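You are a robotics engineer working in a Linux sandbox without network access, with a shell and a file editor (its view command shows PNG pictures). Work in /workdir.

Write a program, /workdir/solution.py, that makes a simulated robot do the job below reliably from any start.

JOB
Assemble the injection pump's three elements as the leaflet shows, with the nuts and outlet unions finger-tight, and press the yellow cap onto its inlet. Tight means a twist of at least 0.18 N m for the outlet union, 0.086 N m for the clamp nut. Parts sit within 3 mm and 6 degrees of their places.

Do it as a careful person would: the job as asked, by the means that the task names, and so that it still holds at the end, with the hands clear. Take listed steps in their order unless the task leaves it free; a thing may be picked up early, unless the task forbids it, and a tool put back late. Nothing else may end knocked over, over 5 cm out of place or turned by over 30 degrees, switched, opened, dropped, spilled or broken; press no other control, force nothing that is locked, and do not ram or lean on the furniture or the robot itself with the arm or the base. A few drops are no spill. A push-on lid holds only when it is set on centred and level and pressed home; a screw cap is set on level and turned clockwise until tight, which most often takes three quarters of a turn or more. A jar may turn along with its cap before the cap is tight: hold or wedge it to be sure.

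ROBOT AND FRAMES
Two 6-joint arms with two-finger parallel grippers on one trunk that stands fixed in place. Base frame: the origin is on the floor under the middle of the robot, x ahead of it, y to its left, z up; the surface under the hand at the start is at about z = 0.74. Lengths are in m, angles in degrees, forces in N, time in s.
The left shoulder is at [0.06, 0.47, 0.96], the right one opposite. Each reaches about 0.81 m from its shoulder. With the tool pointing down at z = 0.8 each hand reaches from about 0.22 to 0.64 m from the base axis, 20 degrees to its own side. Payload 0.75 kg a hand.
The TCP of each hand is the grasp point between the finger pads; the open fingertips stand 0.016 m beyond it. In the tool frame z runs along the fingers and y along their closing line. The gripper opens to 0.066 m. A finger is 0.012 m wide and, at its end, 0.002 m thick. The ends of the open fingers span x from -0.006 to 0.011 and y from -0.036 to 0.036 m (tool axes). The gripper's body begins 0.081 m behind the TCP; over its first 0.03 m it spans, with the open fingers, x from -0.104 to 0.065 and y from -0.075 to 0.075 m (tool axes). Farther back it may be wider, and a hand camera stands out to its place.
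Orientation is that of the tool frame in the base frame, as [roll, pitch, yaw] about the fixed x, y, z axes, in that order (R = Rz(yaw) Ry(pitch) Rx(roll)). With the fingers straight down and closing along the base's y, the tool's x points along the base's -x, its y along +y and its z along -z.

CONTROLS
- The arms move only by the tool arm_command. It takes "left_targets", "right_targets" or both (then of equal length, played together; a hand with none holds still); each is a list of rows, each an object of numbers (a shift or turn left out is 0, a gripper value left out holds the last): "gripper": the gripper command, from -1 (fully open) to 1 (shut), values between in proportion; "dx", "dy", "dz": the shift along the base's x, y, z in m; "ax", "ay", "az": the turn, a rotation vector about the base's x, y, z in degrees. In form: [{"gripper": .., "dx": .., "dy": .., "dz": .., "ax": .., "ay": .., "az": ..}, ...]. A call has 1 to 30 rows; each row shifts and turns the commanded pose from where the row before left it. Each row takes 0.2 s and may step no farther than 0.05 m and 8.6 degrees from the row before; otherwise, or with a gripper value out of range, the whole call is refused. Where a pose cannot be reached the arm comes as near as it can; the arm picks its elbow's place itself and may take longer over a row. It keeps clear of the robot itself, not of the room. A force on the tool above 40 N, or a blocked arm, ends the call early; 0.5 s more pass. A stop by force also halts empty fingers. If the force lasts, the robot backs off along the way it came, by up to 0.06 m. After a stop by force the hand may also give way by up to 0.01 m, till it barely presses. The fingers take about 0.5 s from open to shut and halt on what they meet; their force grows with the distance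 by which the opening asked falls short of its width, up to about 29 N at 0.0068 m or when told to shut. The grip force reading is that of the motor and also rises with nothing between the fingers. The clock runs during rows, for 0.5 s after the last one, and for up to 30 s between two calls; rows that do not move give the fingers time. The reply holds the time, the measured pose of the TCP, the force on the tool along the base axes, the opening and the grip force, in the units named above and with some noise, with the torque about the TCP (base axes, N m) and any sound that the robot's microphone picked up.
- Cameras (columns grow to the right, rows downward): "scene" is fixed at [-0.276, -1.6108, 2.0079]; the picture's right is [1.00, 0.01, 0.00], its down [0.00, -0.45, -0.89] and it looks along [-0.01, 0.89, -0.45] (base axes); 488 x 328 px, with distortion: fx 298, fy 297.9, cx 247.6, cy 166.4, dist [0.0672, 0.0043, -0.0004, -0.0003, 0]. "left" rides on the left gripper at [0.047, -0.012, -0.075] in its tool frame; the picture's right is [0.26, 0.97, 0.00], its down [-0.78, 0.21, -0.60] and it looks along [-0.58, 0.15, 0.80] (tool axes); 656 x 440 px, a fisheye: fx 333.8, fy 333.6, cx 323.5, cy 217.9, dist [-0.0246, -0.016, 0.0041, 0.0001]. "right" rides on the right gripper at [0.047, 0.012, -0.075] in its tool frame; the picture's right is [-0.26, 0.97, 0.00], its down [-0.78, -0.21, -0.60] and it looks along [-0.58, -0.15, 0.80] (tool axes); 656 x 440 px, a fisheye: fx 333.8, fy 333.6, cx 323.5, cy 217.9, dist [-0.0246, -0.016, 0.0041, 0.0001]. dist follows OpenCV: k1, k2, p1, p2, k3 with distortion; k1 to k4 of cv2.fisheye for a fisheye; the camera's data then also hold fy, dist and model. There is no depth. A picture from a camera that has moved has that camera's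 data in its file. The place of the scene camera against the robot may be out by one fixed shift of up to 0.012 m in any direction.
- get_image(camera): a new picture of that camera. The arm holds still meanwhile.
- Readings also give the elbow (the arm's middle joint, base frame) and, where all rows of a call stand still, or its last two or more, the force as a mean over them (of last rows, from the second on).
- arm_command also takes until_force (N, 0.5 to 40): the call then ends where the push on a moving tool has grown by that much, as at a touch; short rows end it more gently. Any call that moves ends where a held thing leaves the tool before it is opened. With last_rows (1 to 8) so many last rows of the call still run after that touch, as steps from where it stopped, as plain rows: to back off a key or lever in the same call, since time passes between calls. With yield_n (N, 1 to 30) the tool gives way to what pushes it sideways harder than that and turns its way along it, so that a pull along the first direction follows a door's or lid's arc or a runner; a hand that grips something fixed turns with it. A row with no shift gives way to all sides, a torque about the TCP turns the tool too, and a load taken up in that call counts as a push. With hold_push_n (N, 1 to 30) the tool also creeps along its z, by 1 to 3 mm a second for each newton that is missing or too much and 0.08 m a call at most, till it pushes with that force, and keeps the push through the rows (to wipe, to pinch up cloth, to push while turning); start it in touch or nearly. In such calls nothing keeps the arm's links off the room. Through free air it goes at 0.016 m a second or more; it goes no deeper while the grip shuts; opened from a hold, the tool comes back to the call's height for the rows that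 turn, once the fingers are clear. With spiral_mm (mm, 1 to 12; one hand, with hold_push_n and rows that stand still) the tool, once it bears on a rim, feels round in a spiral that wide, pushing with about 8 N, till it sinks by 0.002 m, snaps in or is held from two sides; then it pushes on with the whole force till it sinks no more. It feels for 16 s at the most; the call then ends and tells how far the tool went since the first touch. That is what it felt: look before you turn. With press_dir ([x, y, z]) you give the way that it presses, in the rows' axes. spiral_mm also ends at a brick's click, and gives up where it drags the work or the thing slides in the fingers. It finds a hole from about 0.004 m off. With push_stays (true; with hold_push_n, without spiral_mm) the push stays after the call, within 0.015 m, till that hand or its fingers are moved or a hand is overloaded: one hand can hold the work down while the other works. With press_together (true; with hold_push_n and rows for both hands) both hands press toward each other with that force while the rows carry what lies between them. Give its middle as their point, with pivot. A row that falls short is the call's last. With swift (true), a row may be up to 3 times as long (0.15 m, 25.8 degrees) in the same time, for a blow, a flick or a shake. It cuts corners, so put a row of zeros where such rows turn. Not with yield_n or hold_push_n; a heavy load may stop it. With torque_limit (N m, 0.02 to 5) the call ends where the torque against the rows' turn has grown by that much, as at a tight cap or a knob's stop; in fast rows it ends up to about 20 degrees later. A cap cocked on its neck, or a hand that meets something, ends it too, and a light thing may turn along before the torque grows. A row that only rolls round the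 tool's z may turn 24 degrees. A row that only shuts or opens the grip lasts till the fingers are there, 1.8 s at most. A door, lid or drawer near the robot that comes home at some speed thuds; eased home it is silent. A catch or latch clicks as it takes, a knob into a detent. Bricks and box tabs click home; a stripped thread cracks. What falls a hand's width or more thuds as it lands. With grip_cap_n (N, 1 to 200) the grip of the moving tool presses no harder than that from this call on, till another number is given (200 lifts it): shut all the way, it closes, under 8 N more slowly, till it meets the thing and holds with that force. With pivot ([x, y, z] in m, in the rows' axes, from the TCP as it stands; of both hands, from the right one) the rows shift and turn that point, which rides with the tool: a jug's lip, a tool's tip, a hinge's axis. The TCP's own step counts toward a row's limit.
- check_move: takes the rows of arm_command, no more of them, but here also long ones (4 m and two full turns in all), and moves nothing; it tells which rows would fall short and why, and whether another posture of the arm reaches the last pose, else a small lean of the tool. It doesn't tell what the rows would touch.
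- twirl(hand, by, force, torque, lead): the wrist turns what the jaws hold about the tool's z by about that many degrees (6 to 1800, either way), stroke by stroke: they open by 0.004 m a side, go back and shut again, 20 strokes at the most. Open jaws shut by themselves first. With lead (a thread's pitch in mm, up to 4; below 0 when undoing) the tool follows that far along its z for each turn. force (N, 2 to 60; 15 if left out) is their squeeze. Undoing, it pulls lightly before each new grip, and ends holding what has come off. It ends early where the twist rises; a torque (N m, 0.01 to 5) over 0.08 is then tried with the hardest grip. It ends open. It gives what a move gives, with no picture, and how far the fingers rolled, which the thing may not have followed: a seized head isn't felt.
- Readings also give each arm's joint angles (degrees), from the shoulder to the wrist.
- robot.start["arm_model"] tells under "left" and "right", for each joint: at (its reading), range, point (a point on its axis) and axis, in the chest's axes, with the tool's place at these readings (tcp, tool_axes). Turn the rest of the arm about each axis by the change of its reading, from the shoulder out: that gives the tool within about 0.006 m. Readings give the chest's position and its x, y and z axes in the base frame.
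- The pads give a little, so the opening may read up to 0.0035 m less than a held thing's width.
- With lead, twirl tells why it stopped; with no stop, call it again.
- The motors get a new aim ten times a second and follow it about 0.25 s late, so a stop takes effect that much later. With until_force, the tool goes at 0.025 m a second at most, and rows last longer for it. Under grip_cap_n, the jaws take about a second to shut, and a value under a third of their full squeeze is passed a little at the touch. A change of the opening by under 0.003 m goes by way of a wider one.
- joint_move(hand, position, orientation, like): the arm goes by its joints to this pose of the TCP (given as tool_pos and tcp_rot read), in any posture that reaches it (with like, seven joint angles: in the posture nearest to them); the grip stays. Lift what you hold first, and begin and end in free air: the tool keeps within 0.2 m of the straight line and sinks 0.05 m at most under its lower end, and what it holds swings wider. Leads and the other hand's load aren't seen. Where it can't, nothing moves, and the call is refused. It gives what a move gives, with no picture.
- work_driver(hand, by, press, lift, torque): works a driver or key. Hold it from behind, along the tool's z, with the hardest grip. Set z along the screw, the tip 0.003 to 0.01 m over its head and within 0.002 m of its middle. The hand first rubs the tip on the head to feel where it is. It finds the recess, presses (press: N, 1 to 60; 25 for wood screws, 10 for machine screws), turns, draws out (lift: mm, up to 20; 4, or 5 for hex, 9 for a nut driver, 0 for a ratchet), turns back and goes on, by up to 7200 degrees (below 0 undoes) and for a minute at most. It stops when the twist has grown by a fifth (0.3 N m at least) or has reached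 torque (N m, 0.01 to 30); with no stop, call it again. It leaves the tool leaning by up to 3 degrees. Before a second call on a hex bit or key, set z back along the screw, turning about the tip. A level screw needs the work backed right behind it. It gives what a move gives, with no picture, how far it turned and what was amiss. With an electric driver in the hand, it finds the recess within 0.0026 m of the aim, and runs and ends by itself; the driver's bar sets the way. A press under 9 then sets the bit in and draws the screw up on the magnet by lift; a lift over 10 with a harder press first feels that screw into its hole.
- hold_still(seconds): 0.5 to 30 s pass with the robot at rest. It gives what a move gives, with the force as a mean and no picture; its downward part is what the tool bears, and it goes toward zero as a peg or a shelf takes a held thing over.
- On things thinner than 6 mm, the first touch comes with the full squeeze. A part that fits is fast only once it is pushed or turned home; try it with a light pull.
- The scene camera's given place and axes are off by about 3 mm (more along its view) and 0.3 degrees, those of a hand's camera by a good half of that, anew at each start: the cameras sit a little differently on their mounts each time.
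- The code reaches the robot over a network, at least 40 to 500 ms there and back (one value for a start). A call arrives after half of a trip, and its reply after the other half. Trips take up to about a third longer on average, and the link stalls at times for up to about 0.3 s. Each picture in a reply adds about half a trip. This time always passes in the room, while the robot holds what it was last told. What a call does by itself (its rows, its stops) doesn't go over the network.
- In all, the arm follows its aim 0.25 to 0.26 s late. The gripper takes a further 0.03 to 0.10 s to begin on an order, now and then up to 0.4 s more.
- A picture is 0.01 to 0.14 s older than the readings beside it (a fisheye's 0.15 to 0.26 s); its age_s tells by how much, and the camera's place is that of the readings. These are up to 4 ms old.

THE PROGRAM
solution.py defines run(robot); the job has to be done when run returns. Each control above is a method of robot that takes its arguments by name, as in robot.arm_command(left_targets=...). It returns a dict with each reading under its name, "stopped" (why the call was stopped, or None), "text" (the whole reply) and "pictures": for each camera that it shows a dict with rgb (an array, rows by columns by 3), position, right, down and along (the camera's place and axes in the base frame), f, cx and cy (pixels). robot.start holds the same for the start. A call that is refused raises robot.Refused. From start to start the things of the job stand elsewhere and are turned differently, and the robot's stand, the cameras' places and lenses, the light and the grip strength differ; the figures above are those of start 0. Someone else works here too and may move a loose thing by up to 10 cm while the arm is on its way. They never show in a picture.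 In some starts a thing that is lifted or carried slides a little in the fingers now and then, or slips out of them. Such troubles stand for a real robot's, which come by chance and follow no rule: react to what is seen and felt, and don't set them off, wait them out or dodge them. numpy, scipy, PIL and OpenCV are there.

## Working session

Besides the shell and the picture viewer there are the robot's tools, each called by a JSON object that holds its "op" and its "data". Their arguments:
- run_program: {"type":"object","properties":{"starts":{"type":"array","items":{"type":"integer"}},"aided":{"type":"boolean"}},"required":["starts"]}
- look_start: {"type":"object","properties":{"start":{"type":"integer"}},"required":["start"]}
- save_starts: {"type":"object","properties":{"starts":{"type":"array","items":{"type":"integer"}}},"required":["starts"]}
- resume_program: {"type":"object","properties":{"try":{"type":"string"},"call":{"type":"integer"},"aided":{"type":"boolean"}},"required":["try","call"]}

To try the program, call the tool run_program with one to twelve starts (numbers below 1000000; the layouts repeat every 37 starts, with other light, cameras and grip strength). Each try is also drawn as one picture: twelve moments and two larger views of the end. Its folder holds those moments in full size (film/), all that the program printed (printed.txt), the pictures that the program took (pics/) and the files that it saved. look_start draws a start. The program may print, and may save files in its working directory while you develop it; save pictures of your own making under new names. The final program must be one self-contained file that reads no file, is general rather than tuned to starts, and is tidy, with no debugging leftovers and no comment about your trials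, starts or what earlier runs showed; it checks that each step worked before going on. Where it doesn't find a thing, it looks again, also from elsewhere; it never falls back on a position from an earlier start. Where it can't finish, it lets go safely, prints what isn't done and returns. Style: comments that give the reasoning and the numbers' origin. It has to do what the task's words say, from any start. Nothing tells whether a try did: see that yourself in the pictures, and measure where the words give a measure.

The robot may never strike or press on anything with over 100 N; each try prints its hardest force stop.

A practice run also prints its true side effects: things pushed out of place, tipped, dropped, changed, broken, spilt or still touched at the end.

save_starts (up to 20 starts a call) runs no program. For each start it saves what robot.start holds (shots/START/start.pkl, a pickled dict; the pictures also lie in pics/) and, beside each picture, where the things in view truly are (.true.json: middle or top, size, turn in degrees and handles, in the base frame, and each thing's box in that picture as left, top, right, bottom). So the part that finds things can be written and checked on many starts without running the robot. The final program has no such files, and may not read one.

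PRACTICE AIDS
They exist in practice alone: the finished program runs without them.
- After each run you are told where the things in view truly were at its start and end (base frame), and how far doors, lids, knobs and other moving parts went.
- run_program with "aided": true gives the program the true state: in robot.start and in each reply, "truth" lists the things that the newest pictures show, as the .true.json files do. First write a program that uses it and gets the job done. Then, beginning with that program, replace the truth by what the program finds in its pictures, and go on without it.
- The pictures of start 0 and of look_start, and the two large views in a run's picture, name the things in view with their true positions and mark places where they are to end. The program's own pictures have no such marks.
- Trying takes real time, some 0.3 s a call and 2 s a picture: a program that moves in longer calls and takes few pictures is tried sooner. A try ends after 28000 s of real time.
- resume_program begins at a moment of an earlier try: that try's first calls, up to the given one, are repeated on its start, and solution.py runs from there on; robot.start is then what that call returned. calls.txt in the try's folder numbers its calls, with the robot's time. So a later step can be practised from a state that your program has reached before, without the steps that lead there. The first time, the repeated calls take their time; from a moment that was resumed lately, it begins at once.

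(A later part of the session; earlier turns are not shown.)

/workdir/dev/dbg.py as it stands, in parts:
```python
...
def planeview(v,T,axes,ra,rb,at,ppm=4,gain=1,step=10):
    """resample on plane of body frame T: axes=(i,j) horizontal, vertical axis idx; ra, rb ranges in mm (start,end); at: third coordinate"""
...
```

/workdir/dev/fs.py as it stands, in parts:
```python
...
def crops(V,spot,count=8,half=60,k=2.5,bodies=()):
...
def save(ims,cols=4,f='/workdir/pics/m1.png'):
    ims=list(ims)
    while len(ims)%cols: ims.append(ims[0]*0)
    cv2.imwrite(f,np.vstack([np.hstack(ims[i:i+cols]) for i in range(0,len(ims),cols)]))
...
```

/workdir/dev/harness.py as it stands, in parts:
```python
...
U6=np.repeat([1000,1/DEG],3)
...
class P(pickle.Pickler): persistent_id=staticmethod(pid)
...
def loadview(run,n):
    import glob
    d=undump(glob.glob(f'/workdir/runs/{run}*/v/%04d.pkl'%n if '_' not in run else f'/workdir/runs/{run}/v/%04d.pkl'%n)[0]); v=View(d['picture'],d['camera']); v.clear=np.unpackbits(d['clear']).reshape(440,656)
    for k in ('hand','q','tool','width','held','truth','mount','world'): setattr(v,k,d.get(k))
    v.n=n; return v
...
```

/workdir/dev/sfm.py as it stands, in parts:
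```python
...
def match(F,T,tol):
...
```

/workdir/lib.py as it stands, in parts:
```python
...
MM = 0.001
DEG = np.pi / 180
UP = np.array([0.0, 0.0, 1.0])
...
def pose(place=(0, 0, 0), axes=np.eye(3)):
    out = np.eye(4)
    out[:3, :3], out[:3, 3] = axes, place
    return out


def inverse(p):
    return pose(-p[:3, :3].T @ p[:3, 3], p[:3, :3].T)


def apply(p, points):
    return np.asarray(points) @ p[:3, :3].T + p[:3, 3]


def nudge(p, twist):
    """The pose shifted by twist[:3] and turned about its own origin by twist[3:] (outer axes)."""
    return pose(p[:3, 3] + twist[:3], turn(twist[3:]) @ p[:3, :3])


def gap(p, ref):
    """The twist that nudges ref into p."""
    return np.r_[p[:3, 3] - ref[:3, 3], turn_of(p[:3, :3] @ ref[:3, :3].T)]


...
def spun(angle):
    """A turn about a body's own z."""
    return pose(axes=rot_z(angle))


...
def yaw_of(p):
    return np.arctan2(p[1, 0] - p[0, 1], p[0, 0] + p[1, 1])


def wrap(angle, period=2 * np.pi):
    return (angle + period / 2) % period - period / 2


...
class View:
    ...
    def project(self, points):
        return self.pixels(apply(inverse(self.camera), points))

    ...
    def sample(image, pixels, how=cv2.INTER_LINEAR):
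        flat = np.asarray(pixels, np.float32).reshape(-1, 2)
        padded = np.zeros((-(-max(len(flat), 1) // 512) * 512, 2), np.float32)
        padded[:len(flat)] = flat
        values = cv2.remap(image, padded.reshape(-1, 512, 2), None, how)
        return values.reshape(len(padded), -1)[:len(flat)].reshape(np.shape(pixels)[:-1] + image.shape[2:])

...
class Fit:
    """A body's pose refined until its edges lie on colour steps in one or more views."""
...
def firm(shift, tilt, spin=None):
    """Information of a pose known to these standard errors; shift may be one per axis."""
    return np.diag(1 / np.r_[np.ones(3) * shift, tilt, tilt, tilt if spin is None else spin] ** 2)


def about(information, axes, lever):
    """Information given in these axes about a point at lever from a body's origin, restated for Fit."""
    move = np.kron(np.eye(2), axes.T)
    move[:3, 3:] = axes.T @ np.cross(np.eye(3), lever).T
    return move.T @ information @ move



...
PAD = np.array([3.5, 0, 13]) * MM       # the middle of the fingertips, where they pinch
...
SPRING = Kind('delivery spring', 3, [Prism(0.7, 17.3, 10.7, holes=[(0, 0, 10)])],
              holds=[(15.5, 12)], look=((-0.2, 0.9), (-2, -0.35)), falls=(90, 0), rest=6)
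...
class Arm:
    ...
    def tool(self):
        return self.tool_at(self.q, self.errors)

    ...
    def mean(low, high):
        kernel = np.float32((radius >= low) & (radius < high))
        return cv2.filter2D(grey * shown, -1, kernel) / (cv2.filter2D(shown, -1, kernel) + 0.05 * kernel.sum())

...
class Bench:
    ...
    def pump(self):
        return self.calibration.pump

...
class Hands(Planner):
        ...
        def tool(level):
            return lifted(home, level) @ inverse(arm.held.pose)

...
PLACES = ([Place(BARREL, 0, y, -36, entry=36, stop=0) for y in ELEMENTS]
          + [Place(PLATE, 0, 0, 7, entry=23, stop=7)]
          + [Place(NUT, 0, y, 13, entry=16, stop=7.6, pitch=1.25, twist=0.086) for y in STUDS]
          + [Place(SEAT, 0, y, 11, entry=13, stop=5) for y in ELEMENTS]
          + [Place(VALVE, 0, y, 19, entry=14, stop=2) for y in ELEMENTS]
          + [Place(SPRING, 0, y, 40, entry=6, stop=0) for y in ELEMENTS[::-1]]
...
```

```bash
cd /workdir; cat src/24_fit.py src/22_view.py; cat > dev/t71.py <<'E'
import sys; sys.path[:0]=['/workdir','/workdir/dev']
from fs import *
ims=[]
for run,ns in (('043_start48',(609,617,622,713)),('043_start54',(579,586,591,646))):
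    for n in ns:
        v=loadview(run,n); pump,loose,built,layout=v.world
        if v.held: P=v.tool@v.held.pose
        else: P=min((p for p in loose if p.kind is SPRING),key=lambda p:np.linalg.norm(p.middle-apply(v.tool,PAD+[0,0,0.065]))).pose
        v.clear[:]=1
        ims+=crops([v],apply(P,[0,0,0.009]),half=55,k=3.2,bodies=[(SPRING.shape,P)])
save(ims)
E
python3 dev/t71.py
```

```text
    def cover(self, points, margin):
        """Blank out the convex body spanned by these points (camera frame), and margin px round it."""
        mix = np.linspace(0, 1, 9)[:, None, None, None]
        chords = (mix * points[:, None] + (1 - mix) * points[None]).reshape(9, -1, 3)
        chords[..., 2] = np.maximum(chords[..., 2], 1 * MM)
        hull = cv2.convexHull(np.round(self.pixels(chords.reshape(-1, 3))).astype(np.int32))
        cv2.fillConvexPoly(self.clear, hull, 0)
        cv2.polylines(self.clear, [hull], True, 0, 2 * margin + 1)


def edge_rows(view, prisms, placed, others=()):
    """Edge points that the view should show: world points, pixels and picture normals."""
    eye = view.camera[:3, 3]
    spacing = 3.0 * np.linalg.norm(eye - placed[:3, 3]) / view.focal[0]
    points, tangents = visible_edges(prisms, apply(inverse(placed), eye), spacing)
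    points, tangents = apply(placed, points), tangents @ placed[:3, :3].T
    pixels, normals = view.normals(points, tangents)
    seen = view.shows(pixels)
    for their_prisms, their_pose in others:
        seen[seen] = ~hidden_by(their_prisms, their_pose, points[seen], eye)
    return points[seen], pixels[seen], normals[seen]


def pixel_rates(view, points, normals, origin):
    """How far each edge point moves across its edge (px) per twist of the body about origin."""
    pixels = view.project(points)
    slope = np.stack([((view.project(points + d) - pixels) * normals).sum(1) for d in np.eye(3) * 1e-5], 1) / 1e-5
    return np.hstack([slope, np.cross(points - origin, slope)])


def firmness(contrast):
    """Trust in a colour step, 0 to 1: grain makes steps of up to about 3 grey levels per pixel."""
    return contrast ** 2 / (contrast ** 2 + 6.0 ** 2)


class Fit:
    """A body's pose refined until its edges lie on colour steps in one or more views."""

    def __init__(self, views, prisms, start, prior, others=(), reaches=(5, 3, 2, 2), centre=None):
        """prior is the information (inverse covariance) of the twist away from centre (or start)."""
        self.pose, self.match, self.count, self.information = start, 0.0, 0, np.zeros((6, 6))
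        centre = start if centre is None else centre
        bleed = 0.0     # bright sides bleed over dark ones by a part of a pixel
        for reach in reaches:
            found = []
            for view in views:
                points, pixels, normals = edge_rows(view, prisms, self.pose, others)
                if len(points):
                    found.append([pixel_rates(view, points, normals, self.pose[:3, 3]),
                                  *view.steps(pixels, normals, reach)])
            if not found:
                return
            rates, offsets, contrast, side = (np.vstack(column) for column in zip(*found))
            trust, away, step = firmness(contrast), gap(self.pose, centre), np.zeros(6)
            for spread in np.geomspace(0.6 * reach, max(0.55, 0.2 * reach), 6):
                misses = offsets + bleed * side - (rates @ step)[:, None]
                weights = trust / (1 + (misses / spread) ** 2) ** 2
                best = np.arange(len(rates)), weights.argmax(1)
                rows = np.c_[rates, -side[best]]
                # Errors along one edge go together, so a point counts for less than its own scatter.
                normal = rows.T @ (rows * weights[best][:, None]) / 1.0 ** 2
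                pull = rows.T @ (weights[best] * offsets[best]) / 1.0 ** 2
                normal[6, 6] += 1 / 0.3 ** 2
                whole = normal.copy()
                whole[:6, :6] += prior
                pull[:6] -= prior @ away
                *step, bleed = np.linalg.solve(whole, pull)
                step = np.array(step)
            self.pose = nudge(self.pose, step)
        self.information = normal[:6, :6] - np.outer(normal[:6, 6], normal[6, :6]) / normal[6, 6]
        self.count = len(rates)
        self.match = float((trust * np.exp(-0.5 * (misses / 0.8) ** 2)).max(1).mean())

    def sure(self, match, count):
        return self.match >= match and self.count >= count


def best_fit(views, prisms, starts, prior, others=(), fit=None):
    """The best of the fits from several starts, given with the likeliest first.

    A fit only finds edges within about 1.5 mm of its start. Right ones match by 0.5 to 0.9, wrong ones
    by 0.2 to 0.5, so a later start has to do clearly better, and a match of 0.68 ends the search."""
    for start in starts:
        if fit and fit.sure(0.68, 40):
            break
        rival = Fit(views, prisms, start, prior, others, reaches=(6, 4, 3, 2, 2))
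        if not fit or rival.sure(fit.match + 0.03, fit.count / 2) or rival.count > 2 * fit.count:
            fit = rival
    return fit


def around(placed, step, axes=(0, 1)):
    """A pose, and then its neighbours a step away along these base axes."""
    shifts = sorted(itertools.product((0, -step, step), repeat=len(axes)), key=np.count_nonzero)
    return [pose(shift @ np.eye(3)[list(axes)]) @ placed for shift in shifts]


def firm(shift, tilt, spin=None):
    """Information of a pose known to these standard errors; shift may be one per axis."""
    return np.diag(1 / np.r_[np.ones(3) * shift, tilt, tilt, tilt if spin is None else spin] ** 2)


def about(information, axes, lever):
    """Information given in these axes about a point at lever from a body's origin, restated for Fit."""
    move = np.kron(np.eye(2), axes.T)
    move[:3, 3:] = axes.T @ np.cross(np.eye(3), lever).T
    return move.T @ information @ move



# ---------------------------------------------------------------- pictures

class View:
    """A fisheye picture with the camera's pose and the pixels that show the scene."""

    def __init__(self, picture, camera):
        self.picture, self.camera = picture, camera
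        self.rgb = picture['rgb']
        self.focal = np.array([picture['f'], picture['fy']])
        self.centre = np.array([picture['cx'], picture['cy']])
        self.bend = np.r_[picture['dist'][::-1], 1.0]
        self.smooth = cv2.GaussianBlur(np.float32(self.rgb), (0, 0), 0.6)
        self.uncover()

    def uncover(self):
        rows, columns = np.indices(self.rgb.shape[:2])
        # The lens circle darkens the corners from about 335 px off the middle.
        self.clear = (np.hypot(columns - self.centre[0], rows - self.centre[1]) < 335).astype(np.uint8)
        self.clear[:3] = self.clear[-3:] = self.clear[:, :3] = self.clear[:, -3:] = 0

    def pixels(self, local):
        """Pixels of points given in the camera's frame."""
        off = np.hypot(local[..., 0], local[..., 1]) + 1e-12
        angle = np.minimum(np.arctan2(off, local[..., 2]), 1.6)
        return local[..., :2] * (angle * np.polyval(self.bend, angle ** 2) / off)[..., None] * self.focal + self.centre

    def project(self, points):
        return self.pixels(apply(inverse(self.camera), points))

    def rays(self, pixels):
        flat = (np.asarray(pixels) - self.centre) / self.focal
        off = np.linalg.norm(flat, axis=-1) + 1e-12
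        angle = off
        for _ in range(6):
            angle = off / np.polyval(self.bend, angle ** 2)
        local = np.concatenate([flat * (np.sin(angle) / off)[..., None], np.cos(angle)[..., None]], -1)
        return local @ self.camera[:3, :3].T

    def on_level(self, pixels, height):
        rays, eye = self.rays(pixels), self.camera[:3, 3]
        return eye + rays * ((height - eye[2]) / np.minimum(rays[..., 2], -1e-3))[..., None]

    @staticmethod
    def sample(image, pixels, how=cv2.INTER_LINEAR):
        flat = np.asarray(pixels, np.float32).reshape(-1, 2)
        padded = np.zeros((-(-max(len(flat), 1) // 512) * 512, 2), np.float32)
        padded[:len(flat)] = flat
        values = cv2.remap(image, padded.reshape(-1, 512, 2), None, how)
        return values.reshape(len(padded), -1)[:len(flat)].reshape(np.shape(pixels)[:-1] + image.shape[2:])

    def shows(self, pixels):
        return self.sample(self.clear, pixels, cv2.INTER_NEAREST) > 0

    def table_colour(self):
        """The commonest colour where the picture looks down on the table's level."""
        pixels = np.mgrid[0:self.rgb.shape[1]:12, 0:self.rgb.shape[0]:12].reshape(2, -1).T
        pixels = pixels[self.shows(pixels) & (self.rays(pixels)[:, 2] < -0.45)]
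        colours = self.sample(self.smooth, pixels)
        coolness = np.log((colours[:, 2] + 8) / (colours[:, 0] + 8))
        return np.median(colours[coolness >= np.median(coolness)], 0)

    def normals(self, points, tangents):
        pixels = self.project(points)
        along = self.project(points + 0.1 * MM * tangents) - pixels
        along /= np.linalg.norm(along, axis=-1, keepdims=True) + 1e-12
        return pixels, along[..., ::-1] * [1, -1]

    def steps(self, pixels, normals, reach, keep=3):
        """The strongest colour steps across each edge point: offset (px), contrast and brighter side."""
        across = np.arange(-reach - 1.5, reach + 1.6, 0.5)
        spots = (pixels[:, None, None] + across[:, None, None] * normals[:, None, None]
                 + np.array([-1.0, 0.0, 1.0])[:, None] * (normals[:, ::-1] * [1, -1])[:, None, None])
        profile = self.sample(self.smooth, spots, cv2.INTER_CUBIC).mean(2)
        change = profile[:, 2:] - profile[:, :-2]
        size = np.linalg.norm(change, axis=-1) / np.sqrt(3)
        left, middle, right = size[:, :-2], size[:, 1:-1], size[:, 2:]
        peak = np.where((middle >= left) & (middle > right) & self.shows(spots[:, 2:-2, 1]), middle, 0)
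        fine = across[2:-2] + 0.25 * (left - right) / np.minimum(left - 2 * middle + right, -1e-6)
        best = np.argsort(-peak, axis=1)[:, :keep]
        return [np.take_along_axis(a, best, 1) for a in (fine, peak, np.sign(change.sum(-1))[:, 1:-1])]
```

View /workdir/pics/m1.png

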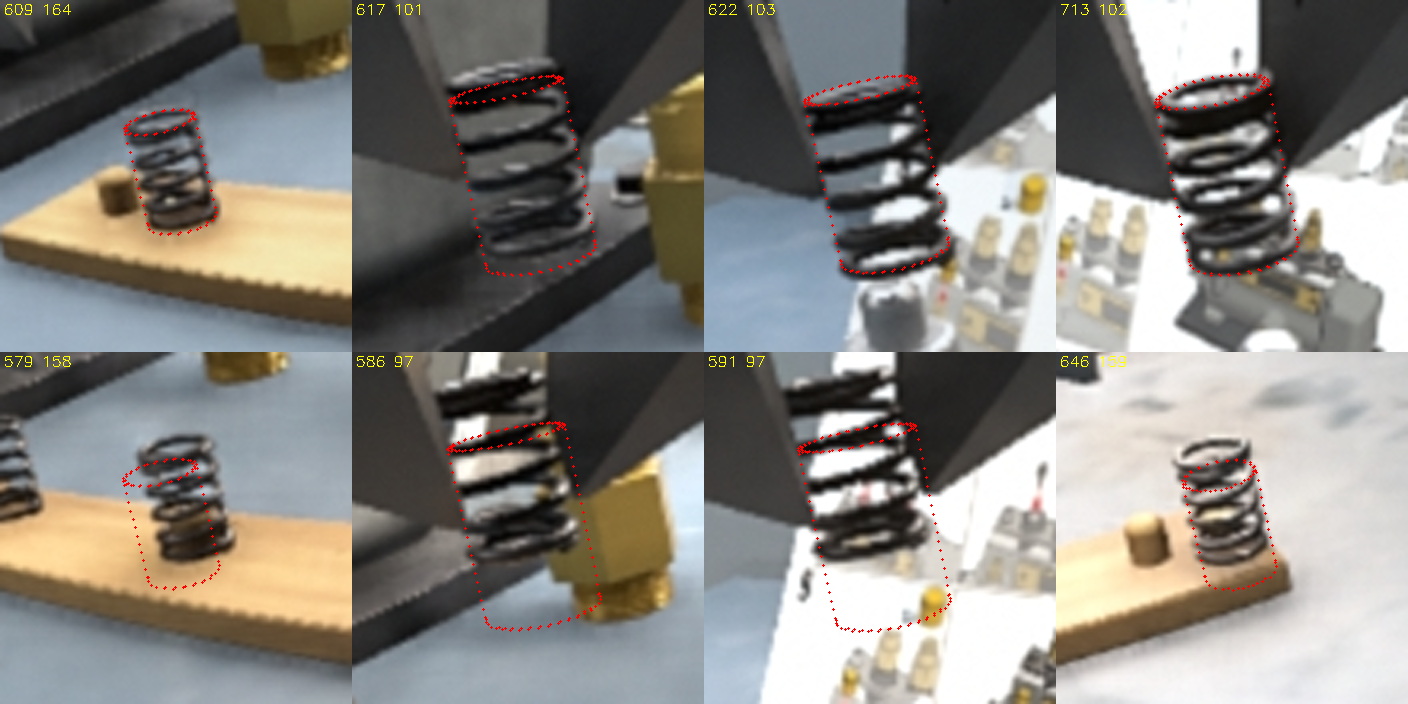

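```bash
cd /workdir; cat > dev/t72.py <<'E'
import re,glob,numpy as np,collections,sys
np.set_printoptions(precision=1,suppress=True,linewidth=170)
S=collections.defaultdict(list)
for f in sorted(sum((glob.glob('/workdir/runs/%s_*/notes.txt'%r) for r in sys.argv[1:]),[])):
    kind=None
    for l in open(f):
        m=re.match(r'\d+ fetch (\w+) ([a-z ]+) [-\d.]+ ([\d.]+)',l)
        if m: kind=m[2]; lean=float(m[3]); k=0
        m=re.match(r'(\d+) (inspect|in hand) \[(.*?)\] ([\d.]+) (\d+) T\[(.*?)\]',l)
        if m:
            what=m[2]
            if what=='in hand': k+=1; what+=str(min(k,2))
            S[kind,what].append((f.split('/')[3],int(m[1]),np.array(m[3].split(),float),float(m[4]),np.array(m[6].split(),float),lean))
for key in sorted(S):
    R=S[key]; T=np.array([r[4] for r in R]); D=np.array([r[2][:3] for r in R]); med=np.median(T,0); e=np.linalg.norm(T-med,axis=1)
    print(key,len(R),'Tmed',med,'mad',1.5*np.median(np.abs(T-med),0),'| shift med',np.median(D,0),'sd',D.std(0),'match',np.percentile([r[3] for r in R],[5,50]).round(2).tolist())
    for r,x in zip(R,e):
        if x>3.6: print('      ',r[0],r[1],r[2],r[3],'T',r[4],r[5])
E
python3 dev/t72.py 040 042 043
```

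```text
('barrel', 'in hand1') 103 Tmed [ 0.3 -0.3 -0.5] mad [1.  0.8 0.9] | shift med [ 1.8 -1.4  0.5] sd [1.  0.9 0.9] match [0.54, 0.65]
('barrel', 'in hand2') 98 Tmed [-0.1  0.2 -0.2] mad [0.6 0.5 0.4] | shift med [ 0.1 -0.1 -0.1] sd [0.7 0.5 1.2] match [0.51, 0.59]
('barrel', 'inspect') 116 Tmed [-0.1 -0.4 -0.2] mad [1.  0.8 1. ] | shift med [-0.1  0.2  0.2] sd [0.7 0.6 0.4] match [0.55, 0.69]
       043_start46 77 [-1.   1.4 -1.   0.1  0.  -0.5] 0.75 T [ 2.6 -2.3  1.9] 45.0
('clamp nut', 'in hand1') 45 Tmed [-0.2  0.2 -1.1] mad [1.2 0.9 0.9] | shift med [-0.3  0.   1.4] sd [0.6 0.7 1.1] match [0.56, 0.65]
       042_start38 231 [-0.7 -0.8  2.   0.1 -0.1  0.4] 0.69 T [-10.1 -43.6 -39.6] 30.0
       043_start46 204 [ 2.  -0.8 -1.4 -0.1  0.5 -0.8] 0.6 T [-80.3  52.4 -37. ] 30.0
       043_start47 200 [ 0.3  0.2 -0.3  0.2  0.9  0.4] 0.7 T [-108.5  -25.9  -39. ] 35.0
       043_start51 382 [-1.7 -0.7  4.   0.1  0.6 -0.1] 0.7 T [-3.4  1.2 -3.2] 15.0
       043_start54 197 [0.3 0.4 0.9 0.5 0.  0.6] 0.72 T [-44.4  47.3 -38.9] 30.0
('clamp nut', 'in hand2') 43 Tmed [ 0.7  0.2 -1.7] mad [0.6 0.7 0.6] | shift med [-0.1  0.   0.1] sd [0.2 0.1 0.4] match [0.61, 0.67]
('clamp nut', 'inspect') 46 Tmed [-0.9  0.3  0.7] mad [0.8 0.8 0.7] | shift med [ 0.1 -0.1  0.6] sd [1.  1.1 0.3] match [0.5, 0.67]
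       042_start16 199 [-0.5  0.2  0.9  0.   0.  -4.3] 0.71 T [-98.9 -12.3   0.5] 30.0
       042_start38 224 [ 0.3  0.4  0.9  0.   0.  -0.9] 0.74 T [-10.6 -45.4   0.7] 30.0
       043_start46 197 [-1.3  2.1  0.   0.   0.  14.3] 0.53 T [-78.3  51.3   0.9] 30.0
       043_start47 192 [-0.3  0.4  0.6  0.   0.   3.1] 0.73 T [-108.7  -24.7   -0.3] 35.0
       043_start51 375 [ 1.7  0.7  0.6  0.   0.  -5.1] 0.62 T [-5.4  1.   1. ] 15.0
       043_start51 395 [ 1.  -2.2 -0.3  0.   0.   0.8] 0.51 T [-1.9  4.6  1.5] 30.0
       043_start54 190 [ 0.1 -1.2  1.4  0.   0.  -9.9] 0.7 T [-46.1  47.7  -0.3] 30.0
('clamp plate', 'in hand1') 16 Tmed [-0.3  0.2 -1. ] mad [0.9 0.6 0.8] | shift med [0.2 0.6 0.6] sd [0.2 0.8 0.6] match [0.56, 0.64]
       043_start46 174 [ 0.3  0.6  0.3  0.3 -0.2  0.2] 0.61 T [1.3 0.6 2.3] 50.73
('clamp plate', 'in hand2') 15 Tmed [ 0.6  0.  -1.1] mad [0.4 0.3 0.6] | shift med [ 0.  -0.1  0. ] sd [0.  0.3 0.1] match [0.67, 0.71]
('clamp plate', 'inspect') 17 Tmed [-0.6  0.1 -0.6] mad [0.4 0.8 0.8] | shift med [-0.4 -0.1  1. ] sd [0.8 0.8 0.6] match [0.56, 0.64]
('delivery spring', 'in hand1') 43 Tmed [-1.   0.2  0.3] mad [1.9 0.7 0.9] | shift med [-0.3  0.   1. ] sd [0.7 0.4 0.9] match [0.54, 0.66]
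       043_start54 586 [-0.2 -0.2 -0.4  0.6 -0.1  0. ] 0.45 T [0.5 6.  4. ] 55.0
       043_start54 653 [-1.1  0.   2.6  0.   2.3  0. ] 0.7 T [-5.8  0.7  0.3] 50.0
('delivery spring', 'in hand2') 43 Tmed [-0.2 -0.3 -0.7] mad [0.8 1.  0.8] | shift med [-0.1 -0.1 -0.1] sd [0.3 0.3 1.5] match [0.58, 0.68]
       043_start48 622 [ 0.2  0.3 -8.7 -0.6  0.   0.3] 0.59 T [-1.5 -2.4  7.3] 55.0
       043_start54 591 [-0.1  0.4 -3.7 -1.3  1.   0. ] 0.54 T [4.9 4.8 7.9] 55.0
('delivery spring', 'inspect') 43 Tmed [-1.2  0.2  1. ] mad [1.5 0.9 0.6] | shift med [0.8 0.2 0. ] sd [1.3 1.1 0.3] match [0.66, 0.75]
       043_start43 645 [ 3.   1.5 -0.1  0.   0.   0. ] 0.74 T [-5.7  0.9  1.4] 50.0
       043_start43 673 [3.3 0.4 0.1 0.  0.  0. ] 0.76 T [-5.9  0.9  1.3] 40.0
       043_start47 630 [-1.1  1.4  0.5  0.   0.   0. ] 0.76 T [ 1.7 -1.7 -0.1] 55.0
       043_start54 579 [-1.6 -5.2 -1.1  0.   0.   0. ] 0.66 T [-0.6  5.3  2.9] 55.0
       043_start54 623 [ 3.  -0.1  0.1  0.   0.   0. ] 0.65 T [-5.3 -0.7  1.7] 55.0
       043_start54 646 [ 4.3 -1.   0.3  0.   0.   0. ] 0.61 T [-6.3  2.1  2.3] 50.0
('delivery valve', 'in hand1') 44 Tmed [ 0.  -0.4 -0.3] mad [1.  0.5 0.8] | shift med [ 0.2 -0.1  1.4] sd [0.5 0.6 0.9] match [0.53, 0.66]
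('delivery valve', 'in hand2') 44 Tmed [ 0.1  0.1 -0.8] mad [0.6 0.7 0.7] | shift med [-0.1  0.2  0.1] sd [0.3 0.3 0.4] match [0.48, 0.59]
('delivery valve', 'inspect') 44 Tmed [-0.2  0.1  0.3] mad [1.  0.9 0.4] | shift med [0.1 0.2 0.2] sd [0.8 0.9 0.2] match [0.57, 0.66]
('dust cap', 'in hand1') 14 Tmed [ 0.  -0.2  0.1] mad [1.7 0.7 0.7] | shift med [0.3 0.2 0.7] sd [0.4 0.3 1.1] match [0.61, 0.69]
       043_start49 967 [ 0.   0.3  3.1  0.6 -0.8  0.3] 0.62 T [-1.3 -0.7 -3.5] 15.0
('dust cap', 'in hand2') 14 Tmed [-0.1  0.1 -0.1] mad [0.5 0.3 0.4] | shift med [-0.2  0.2  0.3] sd [0.1 0.1 0.2] match [0.56, 0.62]
('dust cap', 'inspect') 14 Tmed [-0.1 -0.1  0.6] mad [2.  0.3 0.4] | shift med [-0.1 -0.2 -0.2] sd [0.6 0.6 0.5] match [0.77, 0.86]
       043_start50 963 [-1.  -1.9  0.8  0.   0.   0. ] 0.87 T [-2.7  2.9  1. ] 25.0
('outlet union', 'in hand1') 134 Tmed [-0.5  0.1 -0.6] mad [0.6 0.8 0.8] | shift med [0.2 0.  0.6] sd [0.5 0.6 2. ] match [0.52, 0.61]
       042_start2 238 [ 1.1 -0.8 -1.  -0.4  0.3 -0.1] 0.6 T [-0.3  4.1 -1. ] 90.0
       042_start6 237 [-0.5 -2.6 -7.6 -0.9  0.8 -0.5] 0.31 T [-0.2 -1.2 -5.5] 40.0
('outlet union', 'in hand2') 109 Tmed [-0.1  0.  -1. ] mad [0.5 0.6 0.6] | shift med [0. 0. 0.] sd [0.3 0.3 1.1] match [0.52, 0.6]
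       042_start6 244 [-2.4 -1.8 -7.5 -0.5  1.3 -0.9] 0.28 T [-1.2 -0.7 -7.1] 40.0
('outlet union', 'inspect') 138 Tmed [-0.9  0.2 -0.2] mad [1.  0.8 0.7] | shift med [0.3 0.1 0.1] sd [0.7 1.1 0.7] match [0.55, 0.66]
       040_start19 308 [ 3.4 -5.5 -0.1  0.   0.  16.8] 0.2 T [-77.  -10.  -17.4] 35.0
('valve seat', 'in hand1') 46 Tmed [-0.1 -0.2 -1. ] mad [1.1 0.9 0.8] | shift med [ 0.4 -0.1  0.8] sd [0.4 0.8 0.7] match [0.52, 0.71]
('valve seat', 'in hand2') 46 Tmed [-0.3  0.2 -1.2] mad [0.4 0.5 0.4] | shift med [-0.2  0.2  0.1] sd [0.2 0.2 0.1] match [0.59, 0.76]
('valve seat', 'inspect') 48 Tmed [-0.2 -0.1 -0.5] mad [1.5 0.8 0.9] | shift med [0.1 0.1 0.3] sd [0.6 0.8 0.5] match [0.55, 0.76]
       042_start13 637 [-0.5 -0.6  0.   0.   0.   0. ] 0.0123 T [50.8 27.3 -0.5] 25.0
```

```bash
cd /workdir; cat > dev/t73.py <<'E'
import sys; sys.path[:0]=['/workdir','/workdir/dev']
from fs import *
import re,glob
# index of spring views
def index(runs,name='delivery spring'):
    out=[]
    for f in sorted(sum((glob.glob('/workdir/runs/%s_*/notes.txt'%r) for r in runs),[])):
        kind=None
        for l in open(f):
            m=re.match(r'\d+ fetch (\w+) ([a-z ]+) [-\d.]+ ([\d.]+)',l)
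            if m: kind=m[2]; k=0
            m=re.match(r'\d+ ----- (.*)',l)
            if m: place=m[1]
            m=re.match(r'(\d+) (inspect|in hand|locate) \[(.*?)\] ([\d.]+) (\d+) T(\[.*?\])?',l)
            if m and kind==name: out.append((f.split('/')[3],int(m[1]),m[2],np.array(m[3].split(),float),float(m[4]),m[6] and np.array(m[6][1:-1].split(),float),place))
    return out
if __name__=='__main__':
    I=index(['040','042','043']); ims=[]
    for run,n,what,d,m,T,_ in [i for i in I if i[2]=='in hand' and i[4]>0.72][:12]:
        v=loadview(run,n); P=nudge(v.tool@v.held.pose,d/U6); v.clear[:]=1
        from dbg import planeview
        eye=apply(inverse(P),v.camera[:3,3]); P=P@spun(np.arctan2(eye[1],eye[0])); 
        t=[t for t in v.truth if 'spring' in t['name']]; t=min(t,key=lambda t:np.linalg.norm(np.array(t['centre'])-P[:3,3]))
        print(run,n,t['yaw'],t['size'],round(yaw_of(P)/DEG),(eye*1000).round())
        ims.append(planeview(v,P,(1,2),(-9,9),(21,-3),0,ppm=18,step=5,gain=1.5))
    save(ims)
E
python3 dev/t73.py
```

```text
042_start13 789 -90.0 [0.012, 0.012, 0.018] 172 [-98.  12.  35.]
042_start13 794 -59.0 [0.012, 0.012, 0.018] -157 [-98.  12.  35.]
042_start38 619 -45.0 [0.012, 0.012, 0.018] -139 [-98.  -2.  28.]
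043_start48 713 -40.0 [0.012, 0.012, 0.018] -147 [-93.  29.  41.]
043_start49 621 -95.0 [0.012, 0.012, 0.018] 172 [-97.  14.  35.]
043_start49 626 -65.0 [0.012, 0.012, 0.018] -158 [-97.  14.  34.]
043_start50 640 -90.0 [0.012, 0.012, 0.018] 172 [-100.   12.   36.]
043_start50 645 -59.0 [0.012, 0.012, 0.018] -157 [-99.  13.  35.]
043_start50 664 -82.0 [0.012, 0.012, 0.018] 162 [-86.  29.  61.]
```

View /workdir/pics/m1.png

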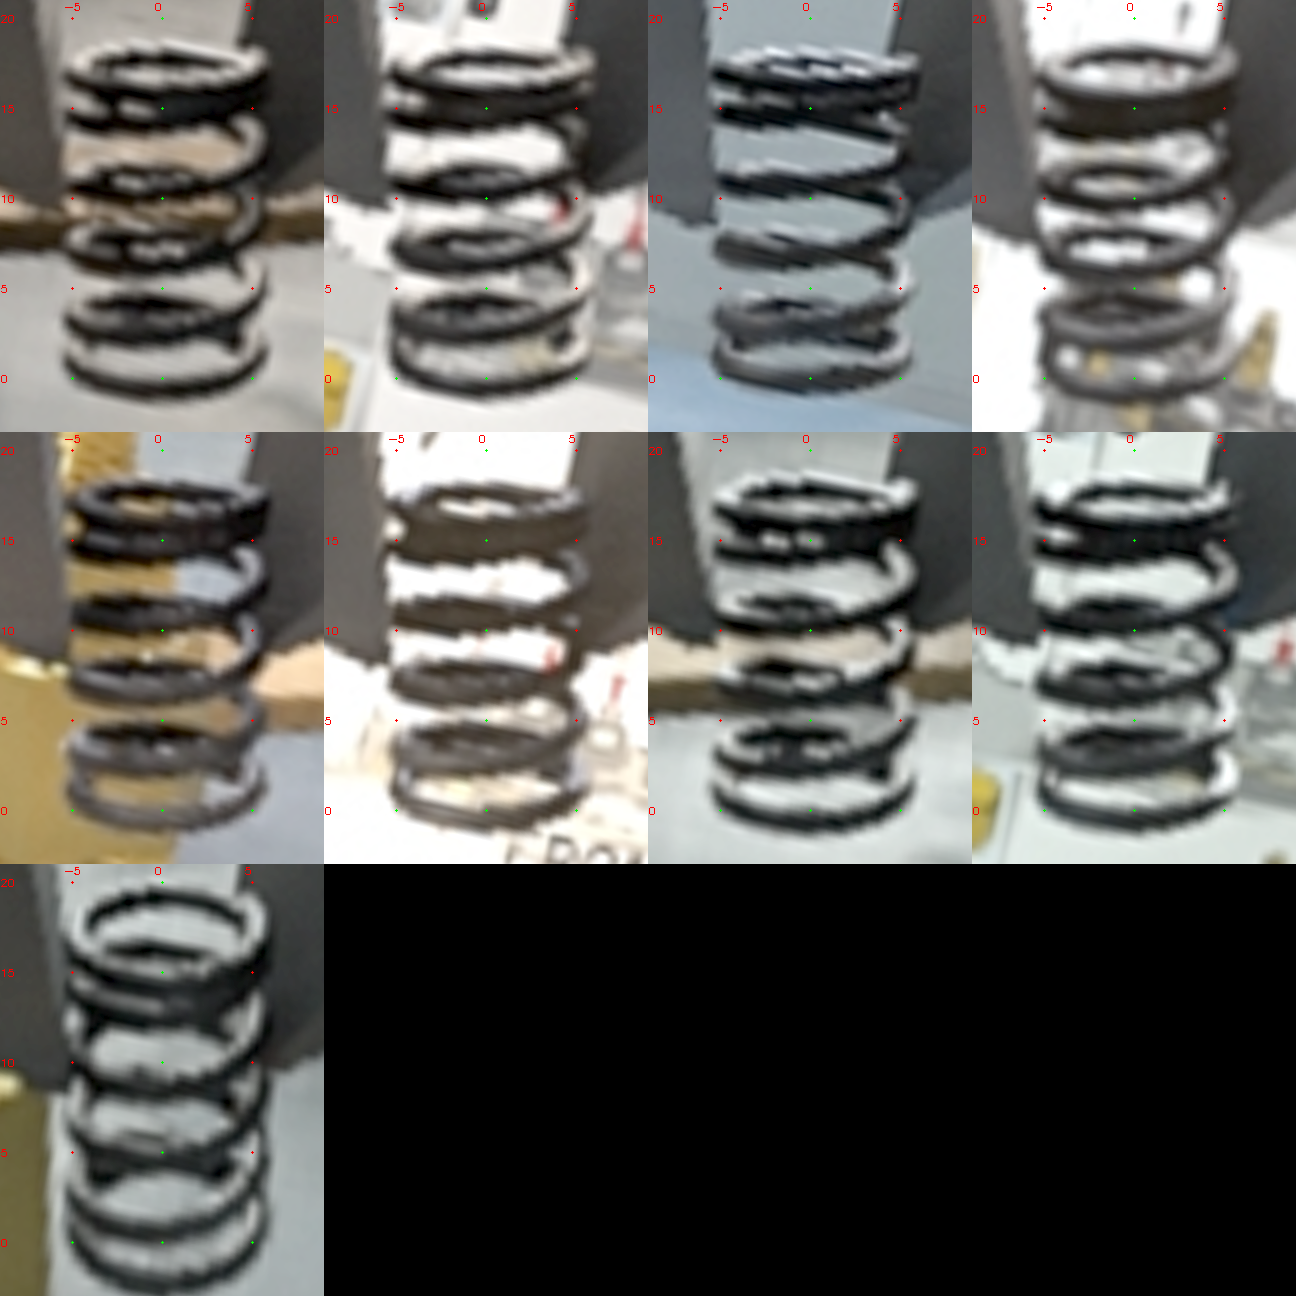

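```bash
cd /workdir; cat > dev/t74.py <<'E'
import sys; sys.path[:0]=['/workdir','/workdir/dev']
from t73 import *
from scipy.optimize import minimize
I=[i for i in index(['040','042','043']) if i[2]=='in hand' and i[4]>0.69][:24]
def wire(R=5,N=6,e=1,z0=0.6,z1=17.4,pe=1.2):
    t=np.linspace(0,N,150); z=np.interp(t,[0,e,N-e,N],[z0,z0+pe,z1-pe,z1]); a=2*np.pi*(t-N/2)
    return np.c_[R*np.cos(a),R*np.sin(a),z]*MM
D=[]
for run,n,what,d,m,T,_ in I:
    v=loadview(run,n); P=nudge(v.tool@v.held.pose,d/U6)
    g=np.log(v.smooth.mean(2)+20); k=int(3.5*MM*v.focal[0]/np.linalg.norm(v.camera[:3,3]-P[:3,3]))|1
    h=cv2.morphologyEx(g,cv2.MORPH_BLACKHAT,cv2.getStructuringElement(cv2.MORPH_ELLIPSE,(k,k))); h=h/(h+0.7)
    sc=lambda P,W,v=v,h=h: v.sample(h,v.project(apply(P,W))).mean()
    best=max((P@pose([0,0,z*MM])@spun(a*DEG) for a in range(0,360,15) for z in (-0.5,0,0.5)),key=lambda Q:sc(Q,wire()))
    t=[t for t in v.truth if 'spring' in t['name']]; t=min(t,key=lambda t:np.linalg.norm(np.array(t['centre'])-P[:3,3]))
    D.append([sc,best,P]); print(run,n,'%.2f'%sc(best,wire()),round(wrap(yaw_of(best)-t['yaw']*DEG)/DEG),end=' | ')
p=np.array([5,6,1,0.6,17.4,1.2])
for it in range(3):
    for d in D:
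        W=wire(*p); r=minimize(lambda x:-d[0](nudge(d[1],x*[MM,MM,MM,2*DEG,2*DEG,40*DEG]),W)+0.01*np.sum((gap(nudge(d[1],x*[MM,MM,MM,2*DEG,2*DEG,40*DEG]),d[2])[:3]/MM)**2),np.zeros(6),method='Nelder-Mead',options=dict(initial_simplex=np.vstack([np.zeros(6),0.4*np.eye(6)]),maxfev=200))
        d[1]=nudge(d[1],r.x*[MM,MM,MM,2*DEG,2*DEG,40*DEG])
    r=minimize(lambda p:-np.mean([d[0](d[1],wire(*p)) for d in D]),p,method='Nelder-Mead',options=dict(initial_simplex=p+np.vstack([np.zeros(6),0.2*np.eye(6)]),maxfev=300)); p=r.x; print('\n',p,r.fun)
E
python3 dev/t74.py
```

```text
042_start13 763 0.49 4 | 042_start13 789 0.52 -30 | 042_start13 794 0.52 -46 | 042_start13 813 0.50 -6 | 042_start38 614 0.53 -50 | 042_start38 619 0.50 -35 | 042_start38 644 0.52 -21 | 042_start38 668 0.48 22 | 042_start40 609 0.42 -39 | 042_start40 614 0.45 -40 | 043_start43 655 0.49 -33 | 043_start43 660 0.52 -48 | 043_start43 685 0.47 -41 | 043_start44 624 0.49 16 | 043_start46 604 0.45 -8 | 043_start47 637 0.44 -19 | 043_start47 661 0.49 10 | 043_start47 666 0.49 -35 | 043_start47 688 0.43 -45 | 043_start48 708 0.46 -30 | 043_start48 713 0.45 -45 | 043_start49 621 0.45 5 | 043_start49 626 0.51 5 | 043_start50 617 0.47 64 | 
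 [ 4.91  5.88  0.99  1.09 16.83  0.48] -0.5180872082710266

 [ 4.85  5.88  0.98  1.06 16.84  0.44] -0.5243241786956787

 [ 4.85  5.88  0.98  1.06 16.84  0.44] -0.5256286263465881
```

```bash
cd /workdir; cat > dev/t75.py <<'E'
import sys; sys.path[:0]=['/workdir','/workdir/dev']
from t73 import *
I=index(['040','042','043'])
def helix(t,z): return np.c_[4.9*np.cos(2*np.pi*t),4.9*np.sin(2*np.pi*t),z]*MM
t=np.arange(0,6,1/20); WIRE=helix(t,np.interp(t,[0,1,5,6],[1,1.5,16.5,17]))
t=np.arange(0,1,1/20); BEY=np.vstack([helix(t,0*t-2.5),helix(t,0*t+20.5)])
def on_wire(v,P,lam=0.25,rng=8):
    g=np.log(v.smooth.mean(2)+20); back=v.camera[:3,3]-P[:3,3]; k=int(3.5*MM*v.focal[0]/np.linalg.norm(back))|1
    h=cv2.morphologyEx(g,cv2.MORPH_BLACKHAT,cv2.getStructuringElement(cv2.MORPH_ELLIPSE,(k,k))); h=h/(h+0.7)
    side=np.cross(UP,back); side/=np.linalg.norm(side); up=np.cross(back,side)/np.linalg.norm(back)
    steps=np.arange(-rng,rng+.1,0.5)*MM; shifts=np.array([a*side+b*up for a in steps for b in steps])
    off=v.project(P[:3,3]+9*MM*UP+shifts)-v.project(P[:3,3]+9*MM*UP)
    f=lambda Q,W: v.sample(h,v.project(apply(Q,W))+off[:,None]).mean(1)
    A=np.arange(12)*30*DEG; S=np.array([f(P@spun(a),WIRE) for a in A])-lam*f(P,BEY)
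    a,s=np.unravel_index(S.argmax(),S.shape); far=np.linalg.norm(shifts-shifts[s],axis=1)>2.4*MM
    return pose(shifts[s])@P@spun(A[a]),S.max(),S[:,far].max()
class Coil(Mark):
    def __init__(s,r): s.r=r*MM
    def edges(s,eye,sp):
        T=np.gradient(WIRE,axis=0); T/=np.linalg.norm(T,axis=1)[:,None]; n=np.cross(T,eye-WIRE); n/=np.linalg.norm(n,axis=1)[:,None]
        return [(WIRE+k*s.r*n,T) for k in (-1,1)]
R=collections.defaultdict(list)
for run,n,what,d,m,T,place in I:
    v=loadview(run,n); pump,loose,built,layout=v.world
    if what=='in hand':
        P=v.tool@v.held.pose; v.clear[:]=1; across,pad=v.tool[:3,1],apply(v.tool,PAD); ahead=np.cross(across,UP); axes=np.c_[ahead,across,np.cross(ahead,across)]
        prior=about(np.diag(1/np.array([1*MM,0.25*MM,1.5*MM,1*DEG,2*DEG,2*DEG])**2),axes,pad-P[:3,3]); what+='12'[int(P[2,3]>0.85)]
    elif what=='inspect':
        p=min((p for p in loose if p.kind is SPRING),key=lambda p:np.linalg.norm(p.middle-apply(v.tool,PAD+[0,0,0.065]))); P=p.pose; prior=p.prior()
    else:
        P=pump@[p for p in PLACES if p.name==place][0].pose; prior=firm([1*MM,1*MM,1.5*MM],2*DEG,8*DEG)
    Q,s1,s2=on_wire(v,P)
    if T is None: print('absent',run,n,what,'%.2f %.2f'%(s1,s2),m,gap(Q,P)[:3]*1000); continue
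    true=apply(nudge(P,d/U6),[0,0,0.00865])+T*MM
    C=pose(P[:3,3],Q[:3,:3])
    fits=[Fit([v],SPRING.shape,Q,prior,reaches=(3,2,2),centre=C),Fit([v],[Coil(0.6)],Q,prior,reaches=(2,2,2),centre=C),Fit([v],[Coil(0.6)],Q,prior,reaches=(2,2,2)),Fit([v],[Coil(0.7)],Q,prior,reaches=(2,2,2),centre=C)]
    back=P[:3,3]-v.camera[:3,3]; back/=np.linalg.norm(back); side=np.cross(UP,back); side/=np.linalg.norm(side); ax=np.c_[back,side,np.cross(back,side)]
    E=[T@ax]+[(true-apply(X,[0,0,0.00865]))/MM@ax for X in [P,Q]+[f.pose for f in fits]]
    R[what].append((E,s1,s2,[f.match for f in fits]))
    if np.linalg.norm(E[2][1:])>3 or s1-s2<0.03: print(run,n,what,'%.2f %.2f'%(s1,s2),E[0],E[2],E[4])
for k,r in R.items():
    E=np.array([x[0] for x in r]); print(k,len(r),'score',np.percentile([x[1] for x in r],[0,10,50]),'margin',np.percentile([x[1]-x[2] for x in r],[0,10,50]))
    for j,nm in enumerate('old expected wire cyl coil coilfree coil.7'.split()): print('   %9s'%nm,'mean',E[:,j].mean(0),'sd',E[:,j].std(0),np.percentile([x[3][j-3] for x in r],[0,10,50]) if j>2 else '')
E
time python3 dev/t75.py
```

```text
043_start43 670 locate 0.28 0.26 [ 0.46 -0.39 -0.11] [ 0.7  -0.5  -0.94] [ 1.26 -0.73 -0.95]
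043_start44 657 locate 0.21 0.19 [-0.86 -0.25 -0.58] [-0.55 -0.07 -0.98] [-0.52  0.2  -0.95]
043_start45 697 locate 0.22 0.21 [ 0.84 -0.38 -0.06] [ 1.11 -0.17 -0.48] [ 1.77 -0.25 -0.65]
043_start46 619 locate 0.25 0.22 [ 1.43 -0.04  0.46] [ 1.33  0.3  -2.03] [ 1.9   0.08 -1.94]
043_start46 622 inspect 0.20 0.18 [-0.22  0.38  1.64] [-0.05  0.6   1.78] [-0.27  0.42  1.64]
043_start46 645 inspect 0.17 0.14 [-0.21  0.71  1.7 ] [-0.47  0.94  1.69] [-0.11  0.92  1.73]
043_start47 649 locate 0.26 0.25 [ 0.16  0.78 -0.81] [ 0.35  1.58 -2.06] [ 0.92  1.4  -2.11]
absent 043_start48 630 locate 0.05 0.05 0.27 [ 0.58 -1.55 -1.33]
absent 043_start48 633 locate 0.09 0.09 0.43 [-5.59  5.26  1.9 ]
absent 043_start48 636 locate 0.06 0.04 0.31 [-4.76 -2.1  -6.1 ]
043_start48 720 locate 0.19 0.17 [-0.76 -0.03 -0.68] [-0.21  0.14 -1.44] [ 0.08  0.27 -1.5 ]
043_start49 638 inspect 0.19 0.16 [-0.79 -0.72 -0.6 ] [-0.49 -0.85 -0.82] [-0.72 -0.75 -0.51]
043_start51 631 locate 0.26 0.25 [ 0.98 -0.2  -0.51] [ 0.92 -0.16 -1.43] [ 1.5   0.28 -1.41]
043_start51 634 inspect 0.33 0.25 [-2.34  0.42 -0.6 ] [-3.87  0.39 -3.33] [-3.95  0.54 -3.29]
043_start51 656 locate 0.23 0.20 [-1.34 -0.71 -0.67] [-0.73 -0.29 -1.36] [-1.28 -0.39 -1.66]
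043_start53 366 locate 0.25 0.24 [ 0.87  0.85 -0.61] [ 0.8   1.01 -1.1 ] [ 0.91  1.05 -1.17]
043_start53 389 locate 0.19 0.16 [ 1.85  0.94 -0.66] [ 1.41  1.2  -1.26] [ 2.07  1.05 -1.35]
043_start53 392 inspect 0.14 0.12 [-0.64  0.54  0.63] [-0.55  0.37  0.72] [-0.77  0.57  0.66]
043_start54 579 inspect 0.28 0.23 [1.86 4.14 4.03] [-2.08  4.64 -1.97] [-3.89  4.59 -2.23]
043_start54 586 in hand1 0.37 0.31 [3.04 4.1  5.11] [ 2.82  3.53 -0.37] [ 3.57  4.05 -0.28]
absent 043_start54 597 locate 0.06 0.06 0.39 [ 0.12 -1.29 -1.82]
absent 043_start54 600 locate 0.07 0.07 0.45 [-3.35  8.05  6.08]
absent 043_start54 603 locate 0.07 0.06 0.44 [-3.12 -5.12 -6.09]
043_start54 623 inspect 0.30 0.23 [-4.55  3.27 -0.19] [-2.73  3.57 -2.26] [-4.45  3.53 -2.5 ]
inspect 43 score [0.14 0.19 0.3 ] margin [0.02 0.03 0.06]
         old mean [-1.71  0.21  0.11] sd [1.74 1.13 1.12] 
    expected mean [-1.02  0.35  0.55] sd [1.02 0.8  0.75] 
        wire mean [-1.02  0.34 -0.04] sd [1.02 1.18 1.23] 
         cyl mean [-1.92  0.25 -0.18] sd [1.77 1.13 1.26] [0.65 0.69 0.76]
        coil mean [-1.16  0.32 -0.09] sd [1.4  1.17 1.25] [0.47 0.54 0.63]
    coilfree mean [-0.75  0.32 -0.07] sd [0.88 1.17 1.22] [0.47 0.54 0.63]
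      coil.7 mean [-1.28  0.32 -0.1 ] sd [1.4  1.17 1.24] [0.46 0.54 0.64]
in hand1 43 score [0.33 0.35 0.45] margin [0.05 0.07 0.1 ]
         old mean [-1.    0.   -0.02] sd [1.66 0.99 1.25] 
    expected mean [-1.5  -0.01  0.98] sd [1.95 0.98 1.07] 
        wire mean [-1.5   0.18  0.18] sd [1.95 0.91 0.97] 
         cyl mean [-1.38 -0.    0.01] sd [1.82 0.94 0.93] [0.41 0.5  0.61]
        coil mean [-0.82  0.16  0.15] sd [1.53 0.95 0.9 ] [0.47 0.51 0.58]
    coilfree mean [-1.18  0.21  0.11] sd [1.74 0.94 0.92] [0.47 0.51 0.58]
      coil.7 mean [-0.87  0.16  0.12] sd [1.52 0.95 0.9 ] [0.48 0.52 0.58]
in hand2 43 score [0.34 0.38 0.47] margin [0.04 0.06 0.1 ]
         old mean [-0.07 -0.05 -0.44] sd [1.38 0.52 1.93] 
    expected mean [ 0.01 -0.12 -0.86] sd [1.51 0.54 1.2 ] 
        wire mean [ 0.01 -0.02 -0.58] sd [1.51 0.51 0.52] 
         cyl mean [-0.02 -0.07 -0.81] sd [1.37 0.51 0.52] [0.57 0.61 0.67]
        coil mean [ 0.1   0.02 -0.67] sd [1.18 0.48 0.5 ] [0.51 0.54 0.59]
    coilfree mean [ 0.03  0.04 -0.68] sd [1.15 0.46 0.49] [0.52 0.54 0.59]
      coil.7 mean [ 0.08  0.03 -0.68] sd [1.24 0.47 0.51] [0.51 0.54 0.6 ]
locate 41 score [0.18 0.21 0.28] margin [0.01 0.02 0.04]
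         old mean [ 0.42  0.01 -0.41] sd [0.88 0.57 0.43] 
    expected mean [ 0.55  0.15 -0.42] sd [0.73 0.74 0.61] 
        wire mean [ 0.55  0.21 -1.27] sd [0.73 0.83 0.82] 
         cyl mean [ 0.67  0.06 -1.3 ] sd [0.9  0.83 0.78] [0.67 0.71 0.78]
        coil mean [ 0.85  0.21 -1.29] sd [0.85 0.79 0.81] [0.54 0.56 0.62]
    coilfree mean [ 0.64  0.22 -1.31] sd [0.74 0.81 0.82] [0.54 0.56 0.62]
      coil.7 mean [ 0.81  0.21 -1.29] sd [0.86 0.8  0.81] [0.54 0.56 0.63]
real	0m10.897s
user	0m11.142s
sys	0m0.785s
```

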